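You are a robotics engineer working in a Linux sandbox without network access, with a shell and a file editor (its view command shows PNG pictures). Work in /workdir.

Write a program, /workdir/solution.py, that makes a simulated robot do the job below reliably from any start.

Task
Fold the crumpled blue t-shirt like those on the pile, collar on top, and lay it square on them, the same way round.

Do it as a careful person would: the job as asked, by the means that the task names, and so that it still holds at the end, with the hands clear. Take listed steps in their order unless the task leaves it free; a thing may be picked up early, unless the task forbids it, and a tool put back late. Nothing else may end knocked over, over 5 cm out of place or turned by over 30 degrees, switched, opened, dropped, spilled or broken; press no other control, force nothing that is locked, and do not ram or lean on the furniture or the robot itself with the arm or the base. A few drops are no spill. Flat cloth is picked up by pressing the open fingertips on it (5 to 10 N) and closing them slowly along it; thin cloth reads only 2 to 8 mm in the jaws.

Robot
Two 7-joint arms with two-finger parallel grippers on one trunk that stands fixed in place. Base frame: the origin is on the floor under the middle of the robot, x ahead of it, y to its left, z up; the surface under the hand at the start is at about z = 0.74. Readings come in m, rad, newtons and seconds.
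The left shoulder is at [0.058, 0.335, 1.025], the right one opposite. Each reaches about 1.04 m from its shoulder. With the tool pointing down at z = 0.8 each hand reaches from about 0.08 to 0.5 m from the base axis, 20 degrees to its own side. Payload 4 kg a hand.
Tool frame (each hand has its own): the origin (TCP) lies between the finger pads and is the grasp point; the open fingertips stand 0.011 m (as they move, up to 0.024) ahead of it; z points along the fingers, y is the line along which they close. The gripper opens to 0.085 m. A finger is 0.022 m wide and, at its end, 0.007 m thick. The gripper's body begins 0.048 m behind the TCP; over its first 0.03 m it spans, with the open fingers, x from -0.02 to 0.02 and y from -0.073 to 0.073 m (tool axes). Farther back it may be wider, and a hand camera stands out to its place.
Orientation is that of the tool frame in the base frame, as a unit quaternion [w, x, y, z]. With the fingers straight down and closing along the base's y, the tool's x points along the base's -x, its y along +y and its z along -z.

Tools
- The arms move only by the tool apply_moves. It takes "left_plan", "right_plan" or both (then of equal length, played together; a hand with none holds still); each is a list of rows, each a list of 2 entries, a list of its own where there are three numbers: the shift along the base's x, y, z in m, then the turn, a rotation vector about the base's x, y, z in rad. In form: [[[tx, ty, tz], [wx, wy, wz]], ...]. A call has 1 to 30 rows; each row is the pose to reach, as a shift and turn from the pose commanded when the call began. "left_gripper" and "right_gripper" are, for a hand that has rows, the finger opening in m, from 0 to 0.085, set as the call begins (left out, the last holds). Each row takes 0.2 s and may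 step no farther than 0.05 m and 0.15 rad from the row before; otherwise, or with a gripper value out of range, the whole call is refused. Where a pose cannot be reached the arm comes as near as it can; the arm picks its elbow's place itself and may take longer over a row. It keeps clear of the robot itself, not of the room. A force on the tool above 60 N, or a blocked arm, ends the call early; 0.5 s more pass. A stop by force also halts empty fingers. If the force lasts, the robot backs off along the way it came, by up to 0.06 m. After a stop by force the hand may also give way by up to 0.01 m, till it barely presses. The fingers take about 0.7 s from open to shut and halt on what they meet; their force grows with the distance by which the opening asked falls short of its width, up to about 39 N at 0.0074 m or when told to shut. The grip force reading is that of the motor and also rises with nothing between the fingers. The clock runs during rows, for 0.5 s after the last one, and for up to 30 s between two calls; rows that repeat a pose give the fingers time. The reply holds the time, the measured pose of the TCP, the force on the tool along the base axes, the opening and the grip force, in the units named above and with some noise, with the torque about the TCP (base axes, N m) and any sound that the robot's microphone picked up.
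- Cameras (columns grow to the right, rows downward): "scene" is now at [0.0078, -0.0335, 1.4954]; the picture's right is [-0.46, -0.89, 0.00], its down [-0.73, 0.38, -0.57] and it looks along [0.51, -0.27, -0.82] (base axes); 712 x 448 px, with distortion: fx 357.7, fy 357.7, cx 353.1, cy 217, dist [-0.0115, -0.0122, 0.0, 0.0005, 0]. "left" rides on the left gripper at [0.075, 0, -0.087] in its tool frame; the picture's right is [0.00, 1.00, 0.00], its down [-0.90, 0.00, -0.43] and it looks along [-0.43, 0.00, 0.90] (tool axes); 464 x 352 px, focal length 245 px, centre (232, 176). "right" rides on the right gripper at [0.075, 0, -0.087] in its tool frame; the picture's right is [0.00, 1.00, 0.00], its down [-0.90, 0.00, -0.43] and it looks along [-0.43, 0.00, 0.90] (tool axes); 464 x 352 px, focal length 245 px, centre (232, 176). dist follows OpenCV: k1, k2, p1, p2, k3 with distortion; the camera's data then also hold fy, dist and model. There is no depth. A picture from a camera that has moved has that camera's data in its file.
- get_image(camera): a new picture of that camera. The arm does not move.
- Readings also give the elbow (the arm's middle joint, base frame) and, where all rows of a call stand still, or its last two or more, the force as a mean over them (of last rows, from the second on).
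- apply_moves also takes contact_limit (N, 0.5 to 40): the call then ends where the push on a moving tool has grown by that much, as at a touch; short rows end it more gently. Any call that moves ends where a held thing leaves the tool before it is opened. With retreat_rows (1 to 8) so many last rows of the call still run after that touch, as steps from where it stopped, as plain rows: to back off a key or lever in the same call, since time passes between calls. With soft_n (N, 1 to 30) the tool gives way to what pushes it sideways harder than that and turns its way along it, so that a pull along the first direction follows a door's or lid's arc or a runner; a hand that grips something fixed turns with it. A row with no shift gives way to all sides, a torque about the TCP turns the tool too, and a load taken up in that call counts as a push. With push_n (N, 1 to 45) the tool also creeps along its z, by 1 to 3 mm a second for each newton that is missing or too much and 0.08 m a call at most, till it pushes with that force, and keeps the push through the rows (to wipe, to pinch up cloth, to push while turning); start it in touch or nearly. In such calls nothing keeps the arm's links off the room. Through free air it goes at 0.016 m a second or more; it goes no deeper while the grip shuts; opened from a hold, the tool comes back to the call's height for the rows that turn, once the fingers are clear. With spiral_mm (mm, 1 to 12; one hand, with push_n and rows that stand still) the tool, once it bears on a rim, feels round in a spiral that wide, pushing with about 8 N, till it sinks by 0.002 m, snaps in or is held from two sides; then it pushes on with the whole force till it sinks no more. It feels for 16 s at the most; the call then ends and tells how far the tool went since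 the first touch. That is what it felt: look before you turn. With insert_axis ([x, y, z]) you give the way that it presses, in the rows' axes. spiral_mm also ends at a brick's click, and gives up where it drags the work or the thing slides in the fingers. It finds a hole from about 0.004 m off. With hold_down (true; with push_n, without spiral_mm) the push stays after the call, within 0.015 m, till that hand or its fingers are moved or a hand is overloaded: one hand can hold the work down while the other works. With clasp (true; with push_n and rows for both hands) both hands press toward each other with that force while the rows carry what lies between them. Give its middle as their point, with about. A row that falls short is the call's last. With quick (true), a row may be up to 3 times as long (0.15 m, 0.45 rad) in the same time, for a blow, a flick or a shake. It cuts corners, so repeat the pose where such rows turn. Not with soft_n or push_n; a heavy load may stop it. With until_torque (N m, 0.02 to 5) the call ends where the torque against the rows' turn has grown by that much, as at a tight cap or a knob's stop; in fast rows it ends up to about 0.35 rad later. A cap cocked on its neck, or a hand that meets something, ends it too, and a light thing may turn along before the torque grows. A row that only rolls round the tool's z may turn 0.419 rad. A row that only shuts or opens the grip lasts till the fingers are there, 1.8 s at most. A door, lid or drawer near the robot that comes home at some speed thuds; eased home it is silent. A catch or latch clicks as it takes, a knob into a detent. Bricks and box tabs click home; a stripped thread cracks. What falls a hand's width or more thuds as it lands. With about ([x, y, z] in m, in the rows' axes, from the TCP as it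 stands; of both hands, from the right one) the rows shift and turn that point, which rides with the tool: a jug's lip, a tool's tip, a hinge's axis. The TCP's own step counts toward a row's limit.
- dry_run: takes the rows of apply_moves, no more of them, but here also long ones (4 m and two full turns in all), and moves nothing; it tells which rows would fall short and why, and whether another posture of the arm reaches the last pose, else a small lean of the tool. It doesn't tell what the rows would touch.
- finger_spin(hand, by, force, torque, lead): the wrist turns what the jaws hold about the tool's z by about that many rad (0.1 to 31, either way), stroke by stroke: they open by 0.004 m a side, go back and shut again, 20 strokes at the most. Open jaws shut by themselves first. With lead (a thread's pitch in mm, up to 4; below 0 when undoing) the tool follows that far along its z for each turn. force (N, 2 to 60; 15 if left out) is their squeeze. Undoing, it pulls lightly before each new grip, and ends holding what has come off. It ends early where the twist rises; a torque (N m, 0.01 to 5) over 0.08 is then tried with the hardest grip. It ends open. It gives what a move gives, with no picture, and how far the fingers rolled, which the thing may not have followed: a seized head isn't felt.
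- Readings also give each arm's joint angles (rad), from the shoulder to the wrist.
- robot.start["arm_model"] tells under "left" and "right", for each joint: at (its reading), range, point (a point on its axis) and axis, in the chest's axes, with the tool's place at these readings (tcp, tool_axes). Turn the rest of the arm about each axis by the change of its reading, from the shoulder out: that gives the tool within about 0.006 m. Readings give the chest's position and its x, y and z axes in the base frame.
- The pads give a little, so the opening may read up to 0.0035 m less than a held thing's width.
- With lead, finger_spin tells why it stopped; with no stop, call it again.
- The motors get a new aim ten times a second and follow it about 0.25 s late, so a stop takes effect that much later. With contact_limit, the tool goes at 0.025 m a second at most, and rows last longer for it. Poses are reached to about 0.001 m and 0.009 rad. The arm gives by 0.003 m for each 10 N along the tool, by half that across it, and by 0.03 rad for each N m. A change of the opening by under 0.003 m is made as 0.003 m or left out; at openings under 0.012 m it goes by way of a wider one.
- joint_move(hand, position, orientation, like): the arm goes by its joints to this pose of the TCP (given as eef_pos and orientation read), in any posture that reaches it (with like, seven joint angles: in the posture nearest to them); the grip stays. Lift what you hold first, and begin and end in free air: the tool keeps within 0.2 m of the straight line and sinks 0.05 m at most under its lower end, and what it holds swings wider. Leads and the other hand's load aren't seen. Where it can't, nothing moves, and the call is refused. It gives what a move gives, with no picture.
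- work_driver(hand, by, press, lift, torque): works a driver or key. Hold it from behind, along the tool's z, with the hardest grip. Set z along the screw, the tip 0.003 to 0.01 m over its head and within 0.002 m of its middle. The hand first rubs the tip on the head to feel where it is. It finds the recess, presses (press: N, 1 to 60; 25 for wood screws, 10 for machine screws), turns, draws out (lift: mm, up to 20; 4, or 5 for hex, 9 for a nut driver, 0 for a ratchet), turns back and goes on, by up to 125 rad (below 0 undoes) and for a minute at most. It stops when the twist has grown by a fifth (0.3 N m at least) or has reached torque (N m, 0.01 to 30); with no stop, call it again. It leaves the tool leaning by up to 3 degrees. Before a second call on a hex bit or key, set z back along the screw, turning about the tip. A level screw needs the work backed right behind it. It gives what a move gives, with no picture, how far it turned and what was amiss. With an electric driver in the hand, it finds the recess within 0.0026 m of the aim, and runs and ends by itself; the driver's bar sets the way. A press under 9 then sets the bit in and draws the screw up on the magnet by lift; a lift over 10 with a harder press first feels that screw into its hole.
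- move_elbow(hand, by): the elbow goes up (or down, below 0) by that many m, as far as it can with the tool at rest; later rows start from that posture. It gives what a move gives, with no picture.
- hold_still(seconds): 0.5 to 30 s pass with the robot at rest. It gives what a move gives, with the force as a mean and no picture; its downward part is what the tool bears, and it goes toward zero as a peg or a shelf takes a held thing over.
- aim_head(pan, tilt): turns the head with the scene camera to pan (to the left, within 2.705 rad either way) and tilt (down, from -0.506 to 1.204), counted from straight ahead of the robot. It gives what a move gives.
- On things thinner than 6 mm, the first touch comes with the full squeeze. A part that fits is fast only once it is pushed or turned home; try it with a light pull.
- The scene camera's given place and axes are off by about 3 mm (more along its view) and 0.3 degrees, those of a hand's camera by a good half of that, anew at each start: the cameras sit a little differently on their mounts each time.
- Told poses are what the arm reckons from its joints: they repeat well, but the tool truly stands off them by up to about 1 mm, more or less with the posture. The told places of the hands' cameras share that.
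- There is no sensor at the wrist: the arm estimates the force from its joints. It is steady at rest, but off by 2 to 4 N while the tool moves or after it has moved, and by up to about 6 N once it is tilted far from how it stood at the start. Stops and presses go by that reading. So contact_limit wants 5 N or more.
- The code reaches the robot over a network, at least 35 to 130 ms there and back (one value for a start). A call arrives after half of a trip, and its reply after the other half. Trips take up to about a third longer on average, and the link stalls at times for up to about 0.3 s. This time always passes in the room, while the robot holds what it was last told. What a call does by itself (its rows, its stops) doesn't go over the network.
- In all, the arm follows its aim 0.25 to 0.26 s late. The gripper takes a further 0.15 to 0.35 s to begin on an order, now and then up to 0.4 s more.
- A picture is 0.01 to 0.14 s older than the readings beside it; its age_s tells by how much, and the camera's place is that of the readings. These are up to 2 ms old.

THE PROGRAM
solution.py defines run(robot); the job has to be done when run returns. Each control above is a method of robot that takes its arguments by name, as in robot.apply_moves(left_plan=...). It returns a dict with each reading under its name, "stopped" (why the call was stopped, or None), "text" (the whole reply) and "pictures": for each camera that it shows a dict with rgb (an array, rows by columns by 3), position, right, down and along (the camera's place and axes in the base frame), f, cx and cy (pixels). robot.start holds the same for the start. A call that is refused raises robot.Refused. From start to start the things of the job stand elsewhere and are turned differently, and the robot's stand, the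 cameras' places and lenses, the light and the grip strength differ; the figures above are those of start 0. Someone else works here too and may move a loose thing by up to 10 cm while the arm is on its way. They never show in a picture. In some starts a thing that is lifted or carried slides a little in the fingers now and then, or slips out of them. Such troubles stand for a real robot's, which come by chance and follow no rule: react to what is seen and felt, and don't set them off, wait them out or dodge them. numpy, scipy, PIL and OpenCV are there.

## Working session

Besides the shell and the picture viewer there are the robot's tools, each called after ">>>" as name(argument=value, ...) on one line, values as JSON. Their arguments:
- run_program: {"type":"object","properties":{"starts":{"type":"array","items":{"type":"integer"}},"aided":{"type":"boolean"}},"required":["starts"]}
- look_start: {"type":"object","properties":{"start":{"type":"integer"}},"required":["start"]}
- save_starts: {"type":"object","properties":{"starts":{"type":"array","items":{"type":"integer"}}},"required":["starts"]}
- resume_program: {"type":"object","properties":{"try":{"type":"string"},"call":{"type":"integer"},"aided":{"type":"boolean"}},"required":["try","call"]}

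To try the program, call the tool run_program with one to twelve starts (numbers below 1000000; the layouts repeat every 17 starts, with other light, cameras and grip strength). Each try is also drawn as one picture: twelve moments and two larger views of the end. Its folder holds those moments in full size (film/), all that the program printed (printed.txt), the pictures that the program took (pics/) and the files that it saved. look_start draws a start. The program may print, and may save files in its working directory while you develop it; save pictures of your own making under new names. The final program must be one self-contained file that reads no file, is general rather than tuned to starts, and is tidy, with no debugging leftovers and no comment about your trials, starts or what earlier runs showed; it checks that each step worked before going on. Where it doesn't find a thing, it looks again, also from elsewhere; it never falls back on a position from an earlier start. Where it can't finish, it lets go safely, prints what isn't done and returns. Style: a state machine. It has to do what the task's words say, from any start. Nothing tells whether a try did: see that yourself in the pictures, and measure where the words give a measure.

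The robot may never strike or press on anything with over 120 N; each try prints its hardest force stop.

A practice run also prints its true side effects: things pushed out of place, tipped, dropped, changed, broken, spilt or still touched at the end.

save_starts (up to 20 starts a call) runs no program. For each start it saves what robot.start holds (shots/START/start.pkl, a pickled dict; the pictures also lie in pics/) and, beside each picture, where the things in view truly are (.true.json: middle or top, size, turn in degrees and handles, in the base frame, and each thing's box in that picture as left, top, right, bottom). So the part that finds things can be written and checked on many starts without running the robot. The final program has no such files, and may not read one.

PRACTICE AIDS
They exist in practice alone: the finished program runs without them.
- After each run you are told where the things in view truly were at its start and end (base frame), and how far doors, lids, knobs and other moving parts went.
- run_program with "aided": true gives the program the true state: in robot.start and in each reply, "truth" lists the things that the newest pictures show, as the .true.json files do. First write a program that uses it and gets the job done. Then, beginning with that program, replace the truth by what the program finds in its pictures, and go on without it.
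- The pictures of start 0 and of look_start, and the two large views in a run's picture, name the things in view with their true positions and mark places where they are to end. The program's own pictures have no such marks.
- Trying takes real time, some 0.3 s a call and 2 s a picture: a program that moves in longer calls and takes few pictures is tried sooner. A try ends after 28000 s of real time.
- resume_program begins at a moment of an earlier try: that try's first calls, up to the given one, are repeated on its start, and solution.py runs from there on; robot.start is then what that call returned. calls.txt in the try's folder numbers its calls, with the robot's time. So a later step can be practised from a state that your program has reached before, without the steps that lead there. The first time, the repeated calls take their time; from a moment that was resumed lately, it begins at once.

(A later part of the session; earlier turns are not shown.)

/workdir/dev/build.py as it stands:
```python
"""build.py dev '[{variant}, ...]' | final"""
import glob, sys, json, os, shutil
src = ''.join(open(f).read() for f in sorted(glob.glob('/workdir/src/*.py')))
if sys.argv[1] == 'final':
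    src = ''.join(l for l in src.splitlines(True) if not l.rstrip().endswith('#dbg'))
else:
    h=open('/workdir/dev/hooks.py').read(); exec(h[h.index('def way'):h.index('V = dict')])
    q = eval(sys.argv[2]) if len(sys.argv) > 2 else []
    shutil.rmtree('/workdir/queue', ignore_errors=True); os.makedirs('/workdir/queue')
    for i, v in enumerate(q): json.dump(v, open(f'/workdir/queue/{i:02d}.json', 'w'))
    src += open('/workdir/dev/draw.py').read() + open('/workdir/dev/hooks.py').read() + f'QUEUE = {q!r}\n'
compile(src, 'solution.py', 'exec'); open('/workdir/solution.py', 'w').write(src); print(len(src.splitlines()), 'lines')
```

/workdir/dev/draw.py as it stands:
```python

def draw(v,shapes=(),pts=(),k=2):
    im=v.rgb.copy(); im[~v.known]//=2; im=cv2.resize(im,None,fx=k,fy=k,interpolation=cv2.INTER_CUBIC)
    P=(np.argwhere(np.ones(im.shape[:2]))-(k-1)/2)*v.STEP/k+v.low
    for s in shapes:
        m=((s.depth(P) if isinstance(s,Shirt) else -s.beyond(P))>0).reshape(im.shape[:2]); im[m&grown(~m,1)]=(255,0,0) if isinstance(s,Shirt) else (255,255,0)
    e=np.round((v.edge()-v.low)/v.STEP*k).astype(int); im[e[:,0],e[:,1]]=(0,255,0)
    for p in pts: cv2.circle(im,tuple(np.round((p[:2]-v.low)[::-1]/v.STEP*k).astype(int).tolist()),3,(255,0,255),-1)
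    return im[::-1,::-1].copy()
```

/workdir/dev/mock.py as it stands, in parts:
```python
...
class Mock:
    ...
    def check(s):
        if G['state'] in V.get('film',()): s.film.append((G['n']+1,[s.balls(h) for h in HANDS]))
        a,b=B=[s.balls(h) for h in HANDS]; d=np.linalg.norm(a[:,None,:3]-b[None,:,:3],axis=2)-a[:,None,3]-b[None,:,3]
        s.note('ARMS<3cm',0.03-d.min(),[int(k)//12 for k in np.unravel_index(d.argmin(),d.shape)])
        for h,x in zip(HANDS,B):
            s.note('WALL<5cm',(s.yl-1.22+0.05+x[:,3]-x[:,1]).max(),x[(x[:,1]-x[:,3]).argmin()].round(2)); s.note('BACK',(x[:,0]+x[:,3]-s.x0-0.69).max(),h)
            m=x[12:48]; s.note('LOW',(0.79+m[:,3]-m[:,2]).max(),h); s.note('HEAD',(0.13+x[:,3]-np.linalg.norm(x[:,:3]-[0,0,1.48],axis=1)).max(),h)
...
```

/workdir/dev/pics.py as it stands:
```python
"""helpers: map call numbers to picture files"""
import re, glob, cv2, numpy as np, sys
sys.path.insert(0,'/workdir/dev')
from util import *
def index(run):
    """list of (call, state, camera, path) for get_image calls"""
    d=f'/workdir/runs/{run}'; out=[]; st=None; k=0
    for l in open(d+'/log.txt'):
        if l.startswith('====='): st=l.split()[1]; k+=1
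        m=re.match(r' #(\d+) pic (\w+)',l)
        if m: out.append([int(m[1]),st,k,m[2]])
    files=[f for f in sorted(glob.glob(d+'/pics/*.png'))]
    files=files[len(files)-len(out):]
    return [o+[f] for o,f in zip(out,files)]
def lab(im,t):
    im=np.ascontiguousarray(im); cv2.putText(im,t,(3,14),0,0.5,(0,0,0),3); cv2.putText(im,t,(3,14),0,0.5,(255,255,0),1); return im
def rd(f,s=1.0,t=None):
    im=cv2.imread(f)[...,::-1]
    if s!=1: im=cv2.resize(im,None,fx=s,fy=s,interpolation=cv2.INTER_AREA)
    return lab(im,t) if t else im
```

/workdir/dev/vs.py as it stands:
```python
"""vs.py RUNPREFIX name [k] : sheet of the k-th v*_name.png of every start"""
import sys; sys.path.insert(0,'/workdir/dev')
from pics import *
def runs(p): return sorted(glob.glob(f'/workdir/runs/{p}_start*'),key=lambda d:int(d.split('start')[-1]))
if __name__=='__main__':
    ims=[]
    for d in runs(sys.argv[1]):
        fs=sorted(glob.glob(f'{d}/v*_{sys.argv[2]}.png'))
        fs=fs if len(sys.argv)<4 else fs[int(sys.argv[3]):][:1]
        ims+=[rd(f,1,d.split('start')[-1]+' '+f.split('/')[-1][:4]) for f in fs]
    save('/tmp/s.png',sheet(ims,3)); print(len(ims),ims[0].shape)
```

```bash
cd /workdir; for s in 17 18 20 21 23 26 27 29 32 33; do echo "== $s"; grep VARIANT runs/014_start$s/log.txt | python -c "
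import sys; v=eval(sys.stdin.read()[8:]); print({k:v[k] for k in ('ridge','opening','stretch','bite')}, [(len(t),t[-5],t[-4][1]) for t in v['trials']])"; grep -E "===== (take_waist|fold|take_crease|stack|check|return)|HEM|HALF|PILE|SQUARE|SETBACK|Error|END" runs/014_start$s/log.txt | cut -c1-140; done; python dev/vs.py 014 stacked; cat dev/ps.py
```

```text
== 17
{'ridge': 60, 'opening': 0.05, 'stretch': 0.003, 'bite': (0.022, 0.03)} [(11, [0.175, 0.27], 0.25), (11, [0.175, 0.24], 0.22)]
===== take_waist call 67.0 wall 1180.2212
HEM <[0.399 0.181] -1.5 [-1.  1. -1.]> 1.33 [0.4075, 0.405] [0.4025, -0.05]
===== fold_in_half call 77.0 wall 1329.1163
PILE MOVED <[ 0.539 -0.393] 10.2 []> <[ 0.534 -0.385] 11.7 []>
===== take_crease call 96.0 wall 1768.2548
SETBACK the halved shirt does not lie face up
END wall 1772.9454
== 18
{'ridge': 80, 'opening': 0.05, 'stretch': 0.008, 'bite': (0.022, 0.03)} [(8, [0.175, 0.23], 0.21000000000000002)]
===== take_waist call 75.0 wall 1391.5039
HEM <[0.384 0.172] 2.7 [-1.  1. -1.]> 1.3675 [0.3725, 0.405] [0.4025, -0.055]
===== fold_in_half call 85.0 wall 1589.4591
===== take_crease call 99.0 wall 1907.96
HALF <[0.513 0.033] -89.5 []> <[0.512 0.167] -90.0 []> waist 0.3263
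===== stack call 109.0 wall 2073.067
SETBACK stopped in row 18 (right hand): the force on the tool passed its limit at 60 N (the readings are from after the stop); the commanded
END wall 2443.7576
== 20
{'ridge': 60, 'opening': 0.05, 'stretch': 0.003, 'bite': (0.022, 0.03)} [(8, [0.175, 0.24], 0.22)]
===== take_waist call 71.0 wall 1290.1842
HEM <[0.427 0.069] 1.9 [-1.  1. -1.]> 1.345 [0.425, 0.3] [0.435, -0.165]
===== fold_in_half call 81.0 wall 1372.5655
PILE MOVED <[ 0.688 -0.367] -3.2 []> <[ 0.687 -0.356] -2.7 []>
===== take_crease call 102.0 wall 1763.3864
HALF <[0.586 0.034] -89.2 []> <[0.584 0.185] -88.3 []> waist 0.3085
===== stack call 112.0 wall 1916.1978
===== check_stack call 132.0 wall 2351.3947
SQUARE [-0.0008, -0.0201] [-0.0017, -0.0308] 1.8776
===== return_pile call 137.0 wall 2363.6491
END wall 2427.9257
== 21
{'ridge': 45, 'opening': 0.04, 'stretch': 0.003, 'bite': (0.022, 0.03)} [(11, [0.175, 0.24], 0.22)]
===== take_waist call 71.0 wall 1259.4552
HEM <[ 0.389 -0.056] 1.9 [-1.  1. -1.]> 1.3875 [0.385, 0.175] [0.3925, -0.2925]
===== fold_in_half call 81.0 wall 1341.3775
PILE MOVED <[ 0.574 -0.394] 5.9 []> <[ 0.567 -0.386] 7.2 []>
===== take_crease call 103.0 wall 1716.8163
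HALF <[0.591 0.031] -88.2 []> <[0.587 0.178] -87.0 []> waist 0.3128
===== stack call 113.0 wall 1812.228
===== check_stack call 132.0 wall 2334.4681
SQUARE [0.0017, -0.0157] [-0.0018, -0.0313] 0.8929
===== return_pile call 137.0 wall 2343.6134
SETBACK stopped in row 3 (right hand): the held thing left the tool; the commanded pose is now the measured one
END wall 2430.3108
== 23
{'ridge': 60, 'opening': 0.04, 'stretch': 0.003, 'bite': (0.022, 0.03)} [(8, [0.175, 0.26], 0.24000000000000002)]
===== take_waist call 86.0 wall 2053.6006
HEM <[0.38  0.223] -0.3 [-1.  1. -1.]> 1.325 [0.38, 0.46] [0.3925, -0.005]
===== fold_in_half call 96.0 wall 2135.0116
===== take_crease call 109.0 wall 2403.7727
HALF <[0.567 0.087] -90.7 []> <[0.568 0.227] -91.5 []> waist 0.3204
===== stack call 119.0 wall 2463.0248
SETBACK stopped in row 14 (right hand): the force on the tool passed its limit at 60 N (the readings are from after the stop); the commanded
END wall 2707.8222
== 26
{'ridge': 80, 'opening': 0.06, 'stretch': 0.003, 'bite': (0.022, 0.03)} [(11, [0.175, 0.22], 0.2)]
===== take_waist call 65.0 wall 1192.7597
HEM <[ 0.377 -0.201] -2.0 [-1.  1. -1.]> 1.34 [0.4, 0.02] [0.37, -0.435]
===== fold_in_half call 75.0 wall 1290.1212
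SETBACK stopped in row 3 (right hand): the held thing left the tool; the commanded pose is now the measured one
END wall 1764.7664
== 27
{'ridge': 45, 'opening': 0.05, 'stretch': 0.003, 'bite': (0.022, 0.03)} [(11, [0.16, 0.2], 0.18000000000000002), (11, [0.175, 0.24], 0.22)]
===== take_waist call 232.0 wall 3556.0816
HEM <[ 0.457 -0.113] 1.9 [-1.  1. -1.]> 1.305 [0.45, 0.125] [0.4675, -0.345]
===== fold_in_half call 242.0 wall 3649.6582
END wall 3856.7337
== 29
{'ridge': 80, 'opening': 0.05, 'stretch': 0.003, 'bite': (0.022, 0.03)} [(11, [0.175, 0.24], 0.22)]
===== take_waist call 68.0 wall 1215.4986
HEM <[0.354 0.167] -2.1 [-1.  1. -1.]> 1.3425 [0.3725, 0.3975] [0.3475, -0.0675]
===== fold_in_half call 78.0 wall 1337.5202
===== take_crease call 91.0 wall 1696.4087
HALF <[0.555 0.035] -92.0 []> <[0.56  0.172] -91.2 []> waist 0.3232
===== stack call 101.0 wall 1905.8105
===== check_stack call 120.0 wall 2426.0751
SQUARE [-0.0113, -0.0216] [-0.0021, -0.0307] -0.1434
===== return_pile call 125.0 wall 2439.807
END wall 2439.8077
== 32
{'ridge': 60, 'opening': 0.05, 'stretch': 0.003, 'bite': [0.03, 0.04]} [(11, [0.175, 0.2], 0.18000000000000002), (11, [0.175, 0.26], 0.24000000000000002)]
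===== take_waist call 100.0 wall 2092.3759
HEM <[ 0.512 -0.913] 19.9 [-1.  1. -1.]> 0.24 None None
SETBACK the hem does not lie on the table
END wall 2118.256
== 33
{'ridge': 60, 'opening': 0.05, 'stretch': 0.003, 'bite': (0.022, 0.03)} [(8, [0.175, 0.24], 0.22), (11, [0.175, 0.21], 0.19)]
===== take_waist call 75.0 wall 1456.3955
HEM <[0.358 0.009] -1.1 [-1.  1. -1.]> 1.3925 [0.37, 0.2425] [0.3525, -0.225]
===== fold_in_half call 85.0 wall 1664.0334
PILE MOVED <[ 0.432 -0.49 ] -9.9 []> <[ 0.436 -0.479] -9.8 []>
===== take_crease call 104.0 wall 2011.951
HALF <[0.512 0.026] -86.8 []> <[0.504 0.172] -87.7 []> waist 0.3138
===== stack call 114.0 wall 2100.4765
===== check_stack call 142.0 wall 2782.8288
SQUARE [-0.0134, -0.0219] [-0.0009, -0.0323] 0.7906
===== return_pile call 147.0 wall 2793.4718
SETBACK stopped in row 3 (right hand): the held thing left the tool; the commanded pose is now the measured one
END wall 2845.3645
4 (324, 524, 3)
"""ps.py RUNPREFIX state camera k [scale] [cols] [starts..]: k-th picture of that camera in the first such state of each start"""
import sys; sys.path.insert(0,'/workdir/dev')
from vs import *
a=sys.argv; ims=[]
for d in runs(a[1]):
    if a[7:] and d.split('start')[-1] not in a[7:]: continue
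    I=[x for x in index(d.split('/')[-1]) if x[1]==a[2]]
    if not I: continue
    I=[x for x in I if x[2]==I[0][2] and x[3] in a[3].split(',')]
    I=I if a[4]=='all' else [I[int(k)] for k in a[4].split(',') if int(k)<len(I)]
    ims+=[rd(x[4],float(a[5]) if a[5:] else 0.75,d.split('start')[-1]+f' #{x[0]} {x[3]}') for x in I]
save('/tmp/s.png',sheet(ims,int(a[6]) if a[6:] else 3)); print(len(ims))
```

View /tmp/s.png

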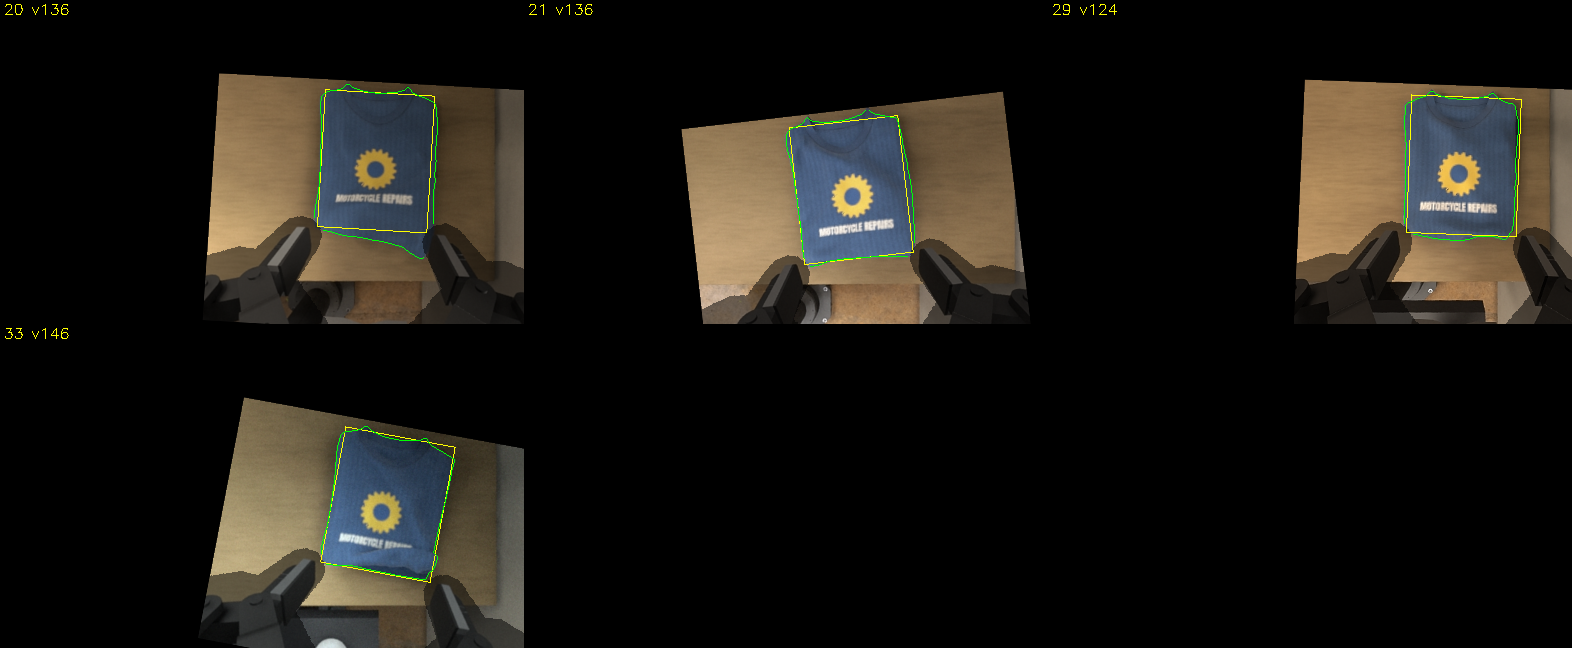

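```bash
cd /workdir && python dev/ps.py 014 stack scene 0,1,2,3 0.7 4 20 21 29 33 18 23
```

```text
22
```

View /tmp/s.png

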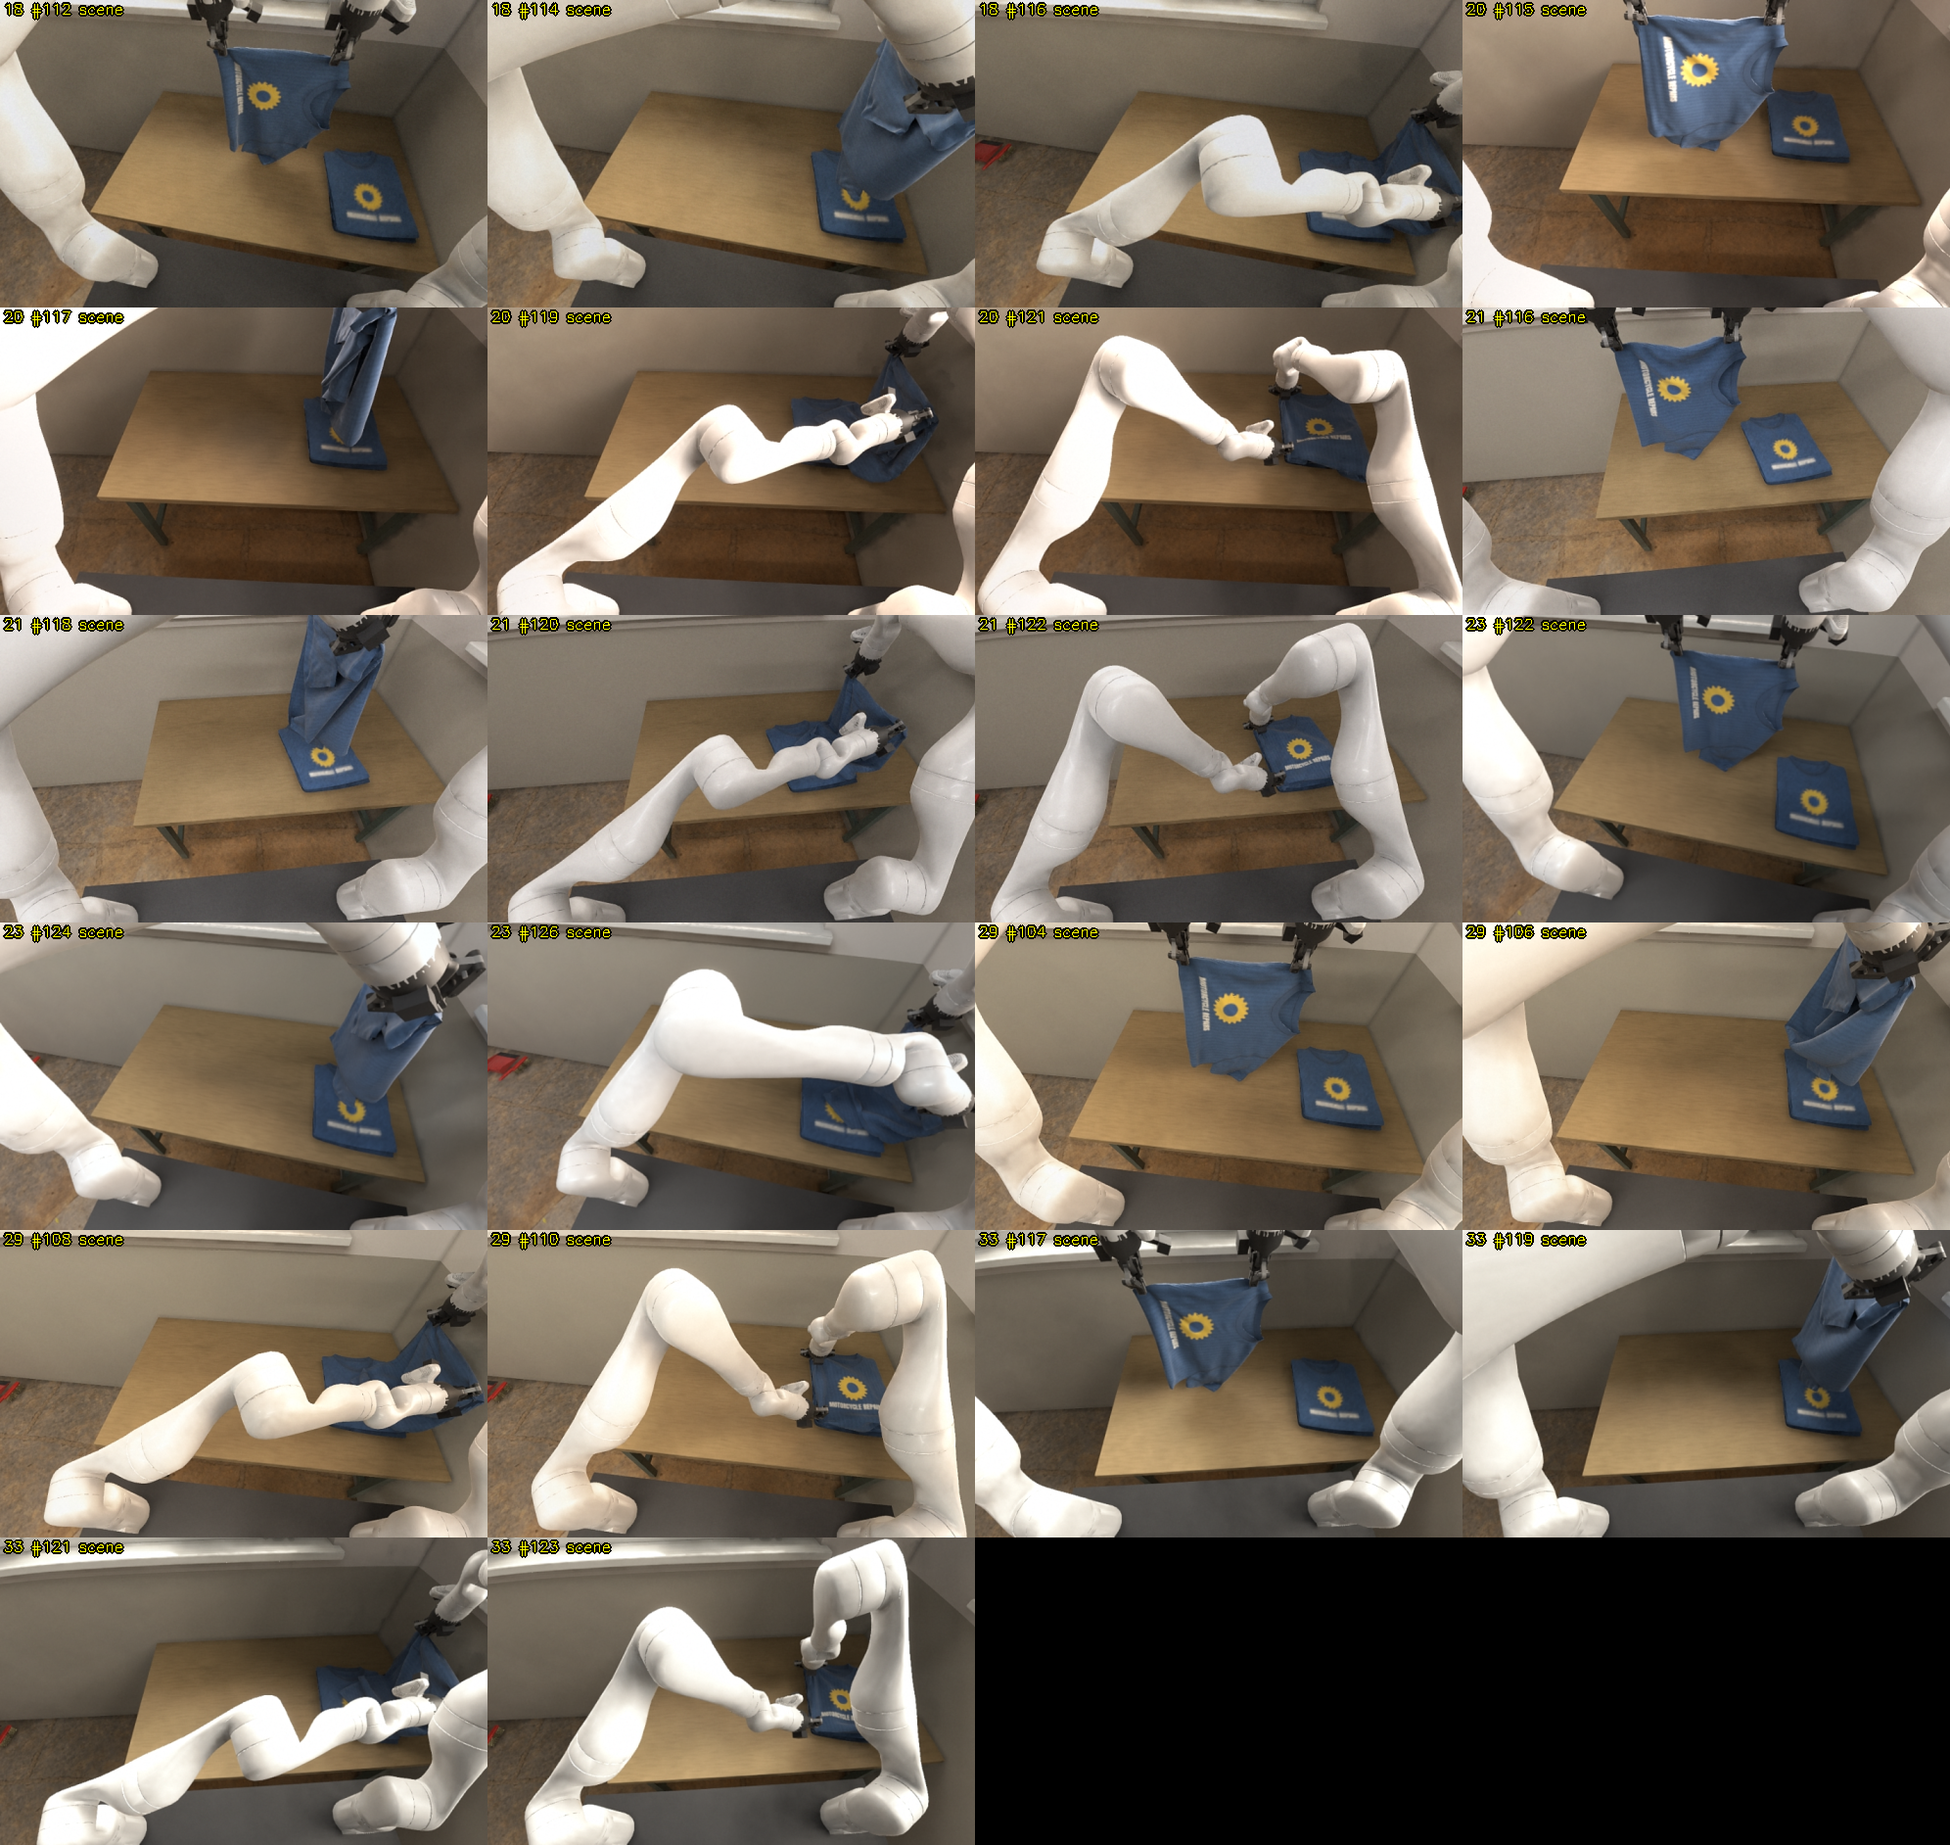

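```bash
cd /workdir && for s in 18 23 29; do sed -n '/===== take_crease/,$p' runs/014_start$s/log.txt | grep -v " pic " | cut -c1-260; done; sed -n '/===== fetch_pile/,$p' runs/014_start26/log.txt | cut -c1-260
```

```text
===== take_crease call 99.0 wall 1907.96
HALF <[0.513 0.033] -89.5 []> <[0.512 0.167] -90.0 []> waist 0.3263
 #101 apply_moves l10,r10 real 4 t=170.5 | [0.653 0.145 0.084] F[1.4, -1.0, 0.7] w0.0499 e0.27 | [ 0.654 -0.126  0.085] F[-1.1, -0.5, 0.8] w0.0504 e-0.19 
 #105 apply_moves l3,r3 real 11 t=172.1 | [0.654 0.145 0.005] F[1.6, 0.0, 2.9] w0.0499 e0.26 | [ 0.654 -0.125  0.004] F[-1.3, -0.8, 1.8] w0.0504 e-0.17 
 #106 apply_moves l2,r2 real 15 t=173.1 | [0.654 0.145 0.004] F[1.1, 0.9, 4.5] w0.0499 e0.26 | [ 0.654 -0.125  0.003] F[-1.9, -1.3, 5.7] w0.0509 e-0.17 
 #107 apply_moves l1,r1 real 123 t=178.6 | [0.655 0.144 0.007] F[3.6, 0.3, 7.6] w0.0064 e0.26 | [ 0.655 -0.124  0.007] F[0.2, -1.2, 7.4] w0.0077 e-0.18 
===== stack call 109.0 wall 2073.067
 #110 apply_moves l11,r11 real 63 t=181.6 | [0.534 0.149 0.463] F[1.2, -1.6, -1.4] w0.0061 e0.30 | [ 0.533 -0.128  0.465] F[-1.3, 2.0, -1.4] w0.0072 e-0.25 
   miss 0.007
 #111 hold_still  real 15 t=182.7 | [0.534 0.149 0.463] F[1.1, -0.9, -0.2] w0.0061 e0.30 | [ 0.534 -0.129  0.466] F[-1.2, 1.4, -1.5] w0.0072 e-0.26 
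 #113 apply_moves l23,r23 real 85 t=188.0 | [ 0.293 -0.293  0.563] F[3.4, 0.6, -3.0] w0.0051 e0.26 | [ 0.568 -0.278  0.562] F[-3.4, -0.1, -0.6] w0.0067 e-0.32 
 #115 apply_moves l18,r18 real 86 t=192.5 | [ 0.306 -0.554  0.282] F[4.6, -1.1, -2.4] w0.0051 e0.01 | [ 0.583 -0.539  0.281] F[-3.2, 0.1, 1.6] w0.0067 e-0.33 stopped in row 18 (right hand): the force on the tool passed its limit at 60 N (the readings are from 
SETBACK stopped in row 18 (right hand): the force on the tool passed its limit at 60 N (the readings are from after the stop); the commanded pose is now the measured one
 #117 apply_moves l5,r5 real 32 t=194.2 | [ 0.307 -0.555  0.101] F[2.6, 2.2, -3.4] w0.0051 e-0.05 | [ 0.584 -0.538  0.1  ] F[-2.6, 0.7, 1.3] w0.0067 e-0.37 
 #118 apply_moves l1,r1 real 37 t=196.5 | [ 0.306 -0.555  0.1  ] F[2.3, 1.7, -1.0] w0.06 e-0.05 | [ 0.584 -0.538  0.099] F[-1.6, 1.3, 1.9] w0.0605 e-0.37 
 #119 apply_moves l4,r4 real 22 t=197.8 | [ 0.306 -0.554  0.219] F[1.6, 1.3, -1.4] w0.06 e-0.01 | [ 0.583 -0.539  0.219] F[-0.5, -0.1, -1.0] w0.0605 e-0.33 
 #120 apply_moves l10 real 14 t=201.1 | [ 0.306 -0.     0.28 ] F[2.2, -1.8, 0.6] w0.06 e0.36 | [ 0.584 -0.538  0.219] F[-0.6, -0.2, -0.5] w0.0605 e-0.33 
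 #121 joint_move  real 4 t=204.6 | [0.558 0.328 0.62 ] F[2.5, -1.2, 0.5] w0.06 e0.34 | [ 0.584 -0.538  0.219] F[-0.5, 0.0, -0.4] w0.0605 e-0.33 
 #122 joint_move  real 4 t=207.1 | [0.558 0.328 0.62 ] F[2.8, 0.0, 0.4] w0.06 e0.34 | [ 0.558 -0.328  0.62 ] F[-0.6, -1.2, 2.0] w0.0605 e-0.34 
END wall 2443.7576
===== take_crease call 109.0 wall 2403.7727
HALF <[0.567 0.087] -90.7 []> <[0.568 0.227] -91.5 []> waist 0.3204
 #111 apply_moves l10,r10 real 4 t=186.7 | [0.71  0.202 0.085] F[-0.2, -1.1, -1.2] w0.04 e0.29 | [ 0.703 -0.076  0.086] F[-0.9, -1.0, 1.4] w0.04 e-0.17 
 #115 apply_moves l3,r3 real 9 t=188.4 | [0.71  0.201 0.005] F[0.6, 0.1, 0.4] w0.04 e0.29 | [ 0.704 -0.075  0.006] F[-1.5, -1.1, 2.6] w0.04 e-0.16 
 #116 apply_moves l2,r2 real 11 t=189.3 | [0.711 0.201 0.003] F[-0.8, -0.5, 6.3] w0.04 e0.29 | [ 0.704 -0.074  0.005] F[-2.7, -1.5, 5.9] w0.04 e-0.17 
 #117 apply_moves l1,r1 real 29 t=191.9 | [0.712 0.201 0.005] F[-0.1, 1.0, 7.2] w0.0036 e0.29 | [ 0.703 -0.074  0.007] F[-3.1, -2.2, 7.6] w0.0056 e-0.17 
===== stack call 119.0 wall 2463.0248
 #120 apply_moves l11,r11 real 39 t=195.6 | [0.59  0.202 0.462] F[-0.1, 0.0, -1.7] w0.0036 e0.32 | [ 0.583 -0.076  0.466] F[-1.5, -0.2, 1.1] w0.0048 e-0.23 
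   miss 0.0083
 #121 hold_still  real 6 t=196.6 | [0.59  0.202 0.463] F[-0.2, 0.1, -1.7] w0.0036 e0.32 | [ 0.583 -0.076  0.465] F[-2.0, -0.5, 1.1] w0.0048 e-0.23 
 #123 apply_moves l22,r22 real 68 t=202.4 | [ 0.336 -0.217  0.558] F[2.9, 0.7, -4.1] w0.0036 e0.31 | [ 0.613 -0.222  0.558] F[-2.6, -3.0, -0.4] w0.0048 e-0.31 
 #125 apply_moves l14,r14 real 55 t=206.0 | [ 0.33  -0.466  0.311] F[3.5, -0.6, -3.9] w0.0036 e0.08 | [ 0.613 -0.447  0.327] F[-4.9, 4.0, 2.0] w0.0048 e-0.32 stopped in row 14 (right hand): the force on the tool passed its limit at 60 N (the readings are from 
SETBACK stopped in row 14 (right hand): the force on the tool passed its limit at 60 N (the readings are from after the stop); the commanded pose is now the measured one
 #127 apply_moves l6,r6 real 30 t=207.8 | [ 0.33  -0.468  0.104] F[2.3, 0.3, 0.0] w0.0036 e0.00 | [ 0.614 -0.449  0.117] F[-1.1, -1.4, 0.9] w0.0048 e-0.32 
 #128 apply_moves l1,r1 real 28 t=210.3 | [ 0.33  -0.467  0.103] F[0.1, -0.9, -2.2] w0.0603 e0.00 | [ 0.614 -0.449  0.117] F[-1.6, -1.3, 1.6] w0.0608 e-0.32 
 #129 apply_moves l4,r4 real 2 t=211.9 | [ 0.331 -0.467  0.222] F[1.4, 1.7, -3.6] w0.0603 e0.05 | [ 0.614 -0.448  0.237] F[-2.3, -0.9, 1.5] w0.0608 e-0.32 
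 #130 apply_moves l8 real 3 t=214.2 | [ 0.33  -0.001  0.283] F[0.8, -0.9, -1.3] w0.0603 e0.35 | [ 0.614 -0.449  0.236] F[-2.5, -0.2, 1.1] w0.0608 e-0.32 
 #131 joint_move  real 3 t=217.3 | [0.558 0.329 0.62 ] F[-0.1, -2.0, -2.2] w0.0603 e0.34 | [ 0.614 -0.448  0.236] F[-2.3, -0.7, 0.7] w0.0608 e-0.32 
 #132 joint_move  real 3 t=219.8 | [0.558 0.328 0.62 ] F[0.3, -1.7, -2.6] w0.0603 e0.34 | [ 0.558 -0.329  0.62 ] F[-1.5, -2.6, 1.6] w0.0608 e-0.33 
END wall 2707.8222
===== take_crease call 91.0 wall 1696.4087
HALF <[0.555 0.035] -92.0 []> <[0.56  0.172] -91.2 []> waist 0.3232
 #93 apply_moves l10,r10 real 5 t=155.1 | [0.701 0.147 0.084] F[1.1, -0.4, 0.3] w0.0504 e0.26 | [ 0.695 -0.127  0.084] F[0.0, 0.6, -0.5] w0.0504 e-0.19 
 #97 apply_moves l2,r2 real 23 t=157.1 | [0.701 0.147 0.005] F[-0.1, -1.1, 1.6] w0.0504 e0.26 | [ 0.696 -0.125  0.005] F[-0.8, 0.9, 0.1] w0.0504 e-0.19 
 #98 apply_moves l2,r2 real 16 t=158.0 | [0.702 0.147 0.004] F[-0.2, -1.6, 4.8] w0.0504 e0.26 | [ 0.697 -0.125  0.003] F[-2.1, 0.5, 4.7] w0.0504 e-0.19 
 #99 apply_moves l1,r1 real 154 t=163.6 | [0.701 0.147 0.007] F[0.8, -1.3, 7.3] w0.0088 e0.26 | [ 0.698 -0.124  0.006] F[-0.8, 1.4, 6.3] w0.0064 e-0.19 
===== stack call 101.0 wall 1905.8105
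 #102 apply_moves l11,r11 real 64 t=166.7 | [0.581 0.148 0.465] F[3.9, 0.3, -0.4] w0.008 e0.30 | [ 0.576 -0.127  0.463] F[-0.7, 1.1, -0.7] w0.0044 e-0.25 
   miss 0.0071
 #103 hold_still  real 15 t=167.7 | [0.581 0.149 0.465] F[3.9, 0.2, -0.5] w0.008 e0.30 | [ 0.576 -0.127  0.463] F[-0.7, 1.0, -0.8] w0.0044 e-0.25 
 #105 apply_moves l22,r22 real 99 t=173.6 | [ 0.412 -0.298  0.557] F[3.2, -0.5, 2.0] w0.006 e0.22 | [ 0.685 -0.311  0.556] F[-1.9, 0.5, -1.4] w0.0044 e-0.32 
 #107 apply_moves l19,r19 real 108 t=178.8 | [ 0.402 -0.57   0.271] F[1.6, -0.1, 1.8] w0.0044 e-0.01 | [ 0.676 -0.579  0.272] F[-1.3, 1.4, -1.5] w0.004 e-0.37 
 #109 apply_moves l20,r20 real 146 t=183.6 | [ 0.412 -0.268  0.057] F[1.0, -2.2, 5.0] w0.0044 e0.10 | [ 0.687 -0.279  0.057] F[-0.5, -0.5, 3.1] w0.0044 e-0.19 
TRIAL 0.0 <[ 0.559 -0.401] -2.2 [0.277 0.346]>
 #113 apply_moves l1,r1 real 32 t=185.5 | [ 0.413 -0.267  0.056] F[0.6, -0.7, 2.3] w0.0352 e0.10 | [ 0.686 -0.279  0.057] F[-1.0, 0.2, 0.6] w0.0352 e-0.19 
 #117 apply_moves l5,r5 real 21 t=187.3 | [ 0.415 -0.226  0.175] F[0.9, -0.7, 4.1] w0.0352 e0.20 | [ 0.687 -0.237  0.174] F[-0.3, 1.7, -0.9] w0.0352 e-0.19 
 #118 apply_moves l7 real 3 t=189.7 | [0.414 0.023 0.235] F[1.4, 0.1, -0.4] w0.0352 e0.33 | [ 0.688 -0.237  0.174] F[-0.8, 1.1, -2.1] w0.0352 e-0.19 
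 #119 joint_move  real 5 t=192.9 | [0.559 0.329 0.62 ] F[0.7, -1.3, 2.6] w0.0352 e0.34 | [ 0.688 -0.237  0.174] F[-0.8, 0.9, -0.9] w0.0352 e-0.19 
 #120 joint_move  real 3 t=195.8 | [0.559 0.329 0.619] F[2.8, -0.3, 2.8] w0.0352 e0.33 | [ 0.558 -0.328  0.62 ] F[-0.1, 0.1, -1.1] w0.0352 e-0.34 
===== check_stack call 120.0 wall 2426.0751
 #121 apply_moves r6 real 5 t=197.5 | [0.558 0.329 0.619] F[1.0, -2.7, 3.6] w0.0352 e0.33 | [ 0.434 -0.397  0.35 ] F[0.2, 0.2, 0.1] w0.0848 e-0.33 
 #122 hold_still  real 2 t=198.6 | [0.558 0.329 0.619] F[0.9, -2.7, 3.5] w0.0352 e0.33 | [ 0.434 -0.397  0.35 ] F[0.4, 0.2, 0.0] w0.0848 e-0.33 
 #124 joint_move  real 4 t=201.6 | [0.559 0.329 0.619] F[2.1, -1.3, 2.8] w0.0352 e0.33 | [ 0.559 -0.329  0.619] F[-1.0, 1.6, -1.0] w0.0848 e-0.34 
SQUARE [-0.0113, -0.0216] [-0.0021, -0.0307] -0.1434
===== return_pile call 125.0 wall 2439.807
END wall 2439.8077
===== fetch_pile call 90.0 wall 1724.5697
 #91 apply_moves r12 real 6 t=163.8 | [0.559 0.329 0.62 ] F[1.4, 3.2, -0.5] w0.04 e0.33 | [ 0.523 -0.949  0.124] F[1.0, 2.4, 0.0] w0.0752 e-0.60 
 #92 apply_moves r25 real 12 t=169.4 | [0.558 0.329 0.62 ] F[1.0, 3.0, 0.7] w0.04 e0.33 | [ 0.525 -0.578  0.014] F[1.4, -6.4, 15.1] w0.0771 e-0.34 
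   miss 0.0108
 #93 hold_still  real 4 t=170.5 | [0.558 0.329 0.62 ] F[1.1, 2.9, 0.7] w0.04 e0.33 | [ 0.525 -0.578  0.014] F[1.2, -5.7, 14.0] w0.0768 e-0.34 
 #94 pic scene {'centre': [0.573, 0.029, 0.747], 'top_z': 0.773, 'corners': [[0.801, -0.119, 0.749], [0.812, 0.186, 0.741], [0.332, 0.172, 0.754], [0.333, -0.144, 0.746]], 'own_corners': [[0.801, -0.119, 0.749], [0.333, -0.144, 0.746], [0.311, 0.046, 0.741], [
 #95 apply_moves r5 real 3 t=171.7 | [0.558 0.329 0.62 ] F[1.2, 2.5, 0.6] w0.04 e0.33 | [ 0.523 -0.587  0.067] F[1.7, 1.2, 0.8] w0.0752 e-0.35 stopped in row 3 (right hand): the held thing left the tool; the commanded pose is now the measured one
SETBACK stopped in row 3 (right hand): the held thing left the tool; the commanded pose is now the measured one
 #96 pic scene {'centre': [0.573, 0.029, 0.747], 'top_z': 0.773, 'corners': [[0.801, -0.119, 0.749], [0.812, 0.186, 0.741], [0.332, 0.172, 0.754], [0.333, -0.144, 0.746]], 'own_corners': [[0.801, -0.119, 0.749], [0.333, -0.144, 0.746], [0.311, 0.046, 0.741], [
 #97 apply_moves l1,r1 real 2 t=173.2 | [0.558 0.329 0.62 ] F[1.2, 2.4, 0.5] w0.06 e0.33 | [ 0.523 -0.587  0.066] F[2.0, 1.1, 0.8] w0.0605 e-0.35 
 #98 apply_moves r4 real 2 t=174.6 | [0.558 0.329 0.62 ] F[0.7, 2.9, 0.6] w0.06 e0.33 | [ 0.523 -0.586  0.187] F[0.2, 0.8, 0.2] w0.0605 e-0.35 
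 #99 joint_move  real 8 t=181.0 | [0.558 0.329 0.62 ] F[0.5, 2.5, -0.5] w0.06 e0.33 | [ 0.559 -0.328  0.62 ] F[2.1, 3.0, 1.8] w0.0605 e-0.34 
END wall 1764.7664
```

View /workdir/runs/014_start29/film.png

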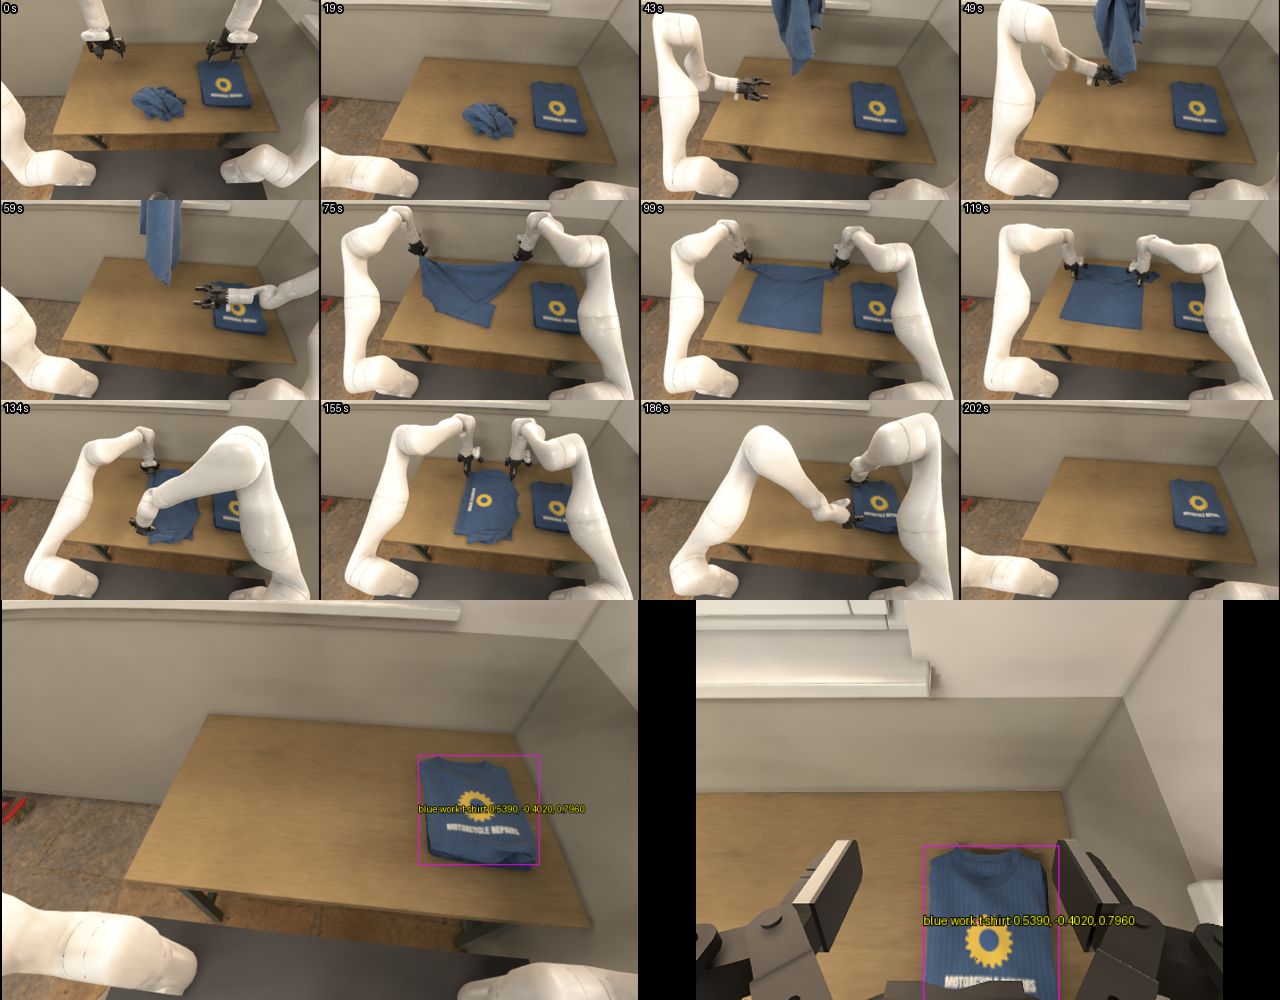

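```bash
cd /workdir && tail -12 runs/014_start23/calls.txt | cut -c1-200; ls runs/014_start23/ runs/014_start23/film | head -60; sed -i "s/s.note('ARMS<3cm',0.03-d.min()/s.note('ARMS<8cm',0.08-d.min()/" dev/mock.py; python dev/build.py dev; python dev/mock.py "dict(setbacks=0)" 1 2 6 12 16 | grep -E "START|ARMS"
```

```text
121 196.6 s hold_still
122 196.7 s get_image
123 202.4 s apply_moves
124 202.5 s get_image
125 206.0 s apply_moves
126 206.0 s get_image
127 207.8 s apply_moves
128 210.3 s apply_moves
129 211.9 s apply_moves
130 214.2 s apply_moves
131 217.3 s joint_move
132 219.8 s joint_move
runs/014_start23/:
calls.txt
film
film.png
log.txt
pics
printed.txt
s000_survey.pkl
s013_pick_up.pkl
s020_take_lowest.pkl
s033_take_lowest.pkl
s045_take_lowest.pkl
s057_spread.pkl
s072_lay_by_sleeves.pkl
s086_take_waist.pkl
s096_fold_in_half.pkl
s109_fetch_pile.pkl
s109_take_crease.pkl
s119_stack.pkl
solution.py
v009_close.png
v012_close.png
v013_pile.png
v014_sleeve.png
v062_sleeve.png
v087_hem.png
v110_half.png

runs/014_start23/film:
00_0s.png
01_19s.png
02_47s.png
03_57s.png
04_72s.png
05_89s.png
06_106s.png
07_125s.png
08_146s.png
09_175s.png
10_206s.png
11_220s.png
1333 lines
START 1 time 188 last return_pile take_lr stackl
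     stack ARMS<8cm 0.021 79 [3, 2]
START 2 time 188 last return_pile take_lr stackl
     take_lowest ARMS<8cm 0.007 27 [0, 2]
     stack ARMS<8cm 0.05 79 [3, 2]
START 6 time 186 last return_pile take_lr
     stack ARMS<8cm 0.039 78 [1, 1]
START 12 time 184 last return_pile
     stack ARMS<8cm 0.01 75 [3, 2]
START 16 time 207 last return_pile stackl
     stack ARMS<8cm 0.02 80 [1, 0]
```

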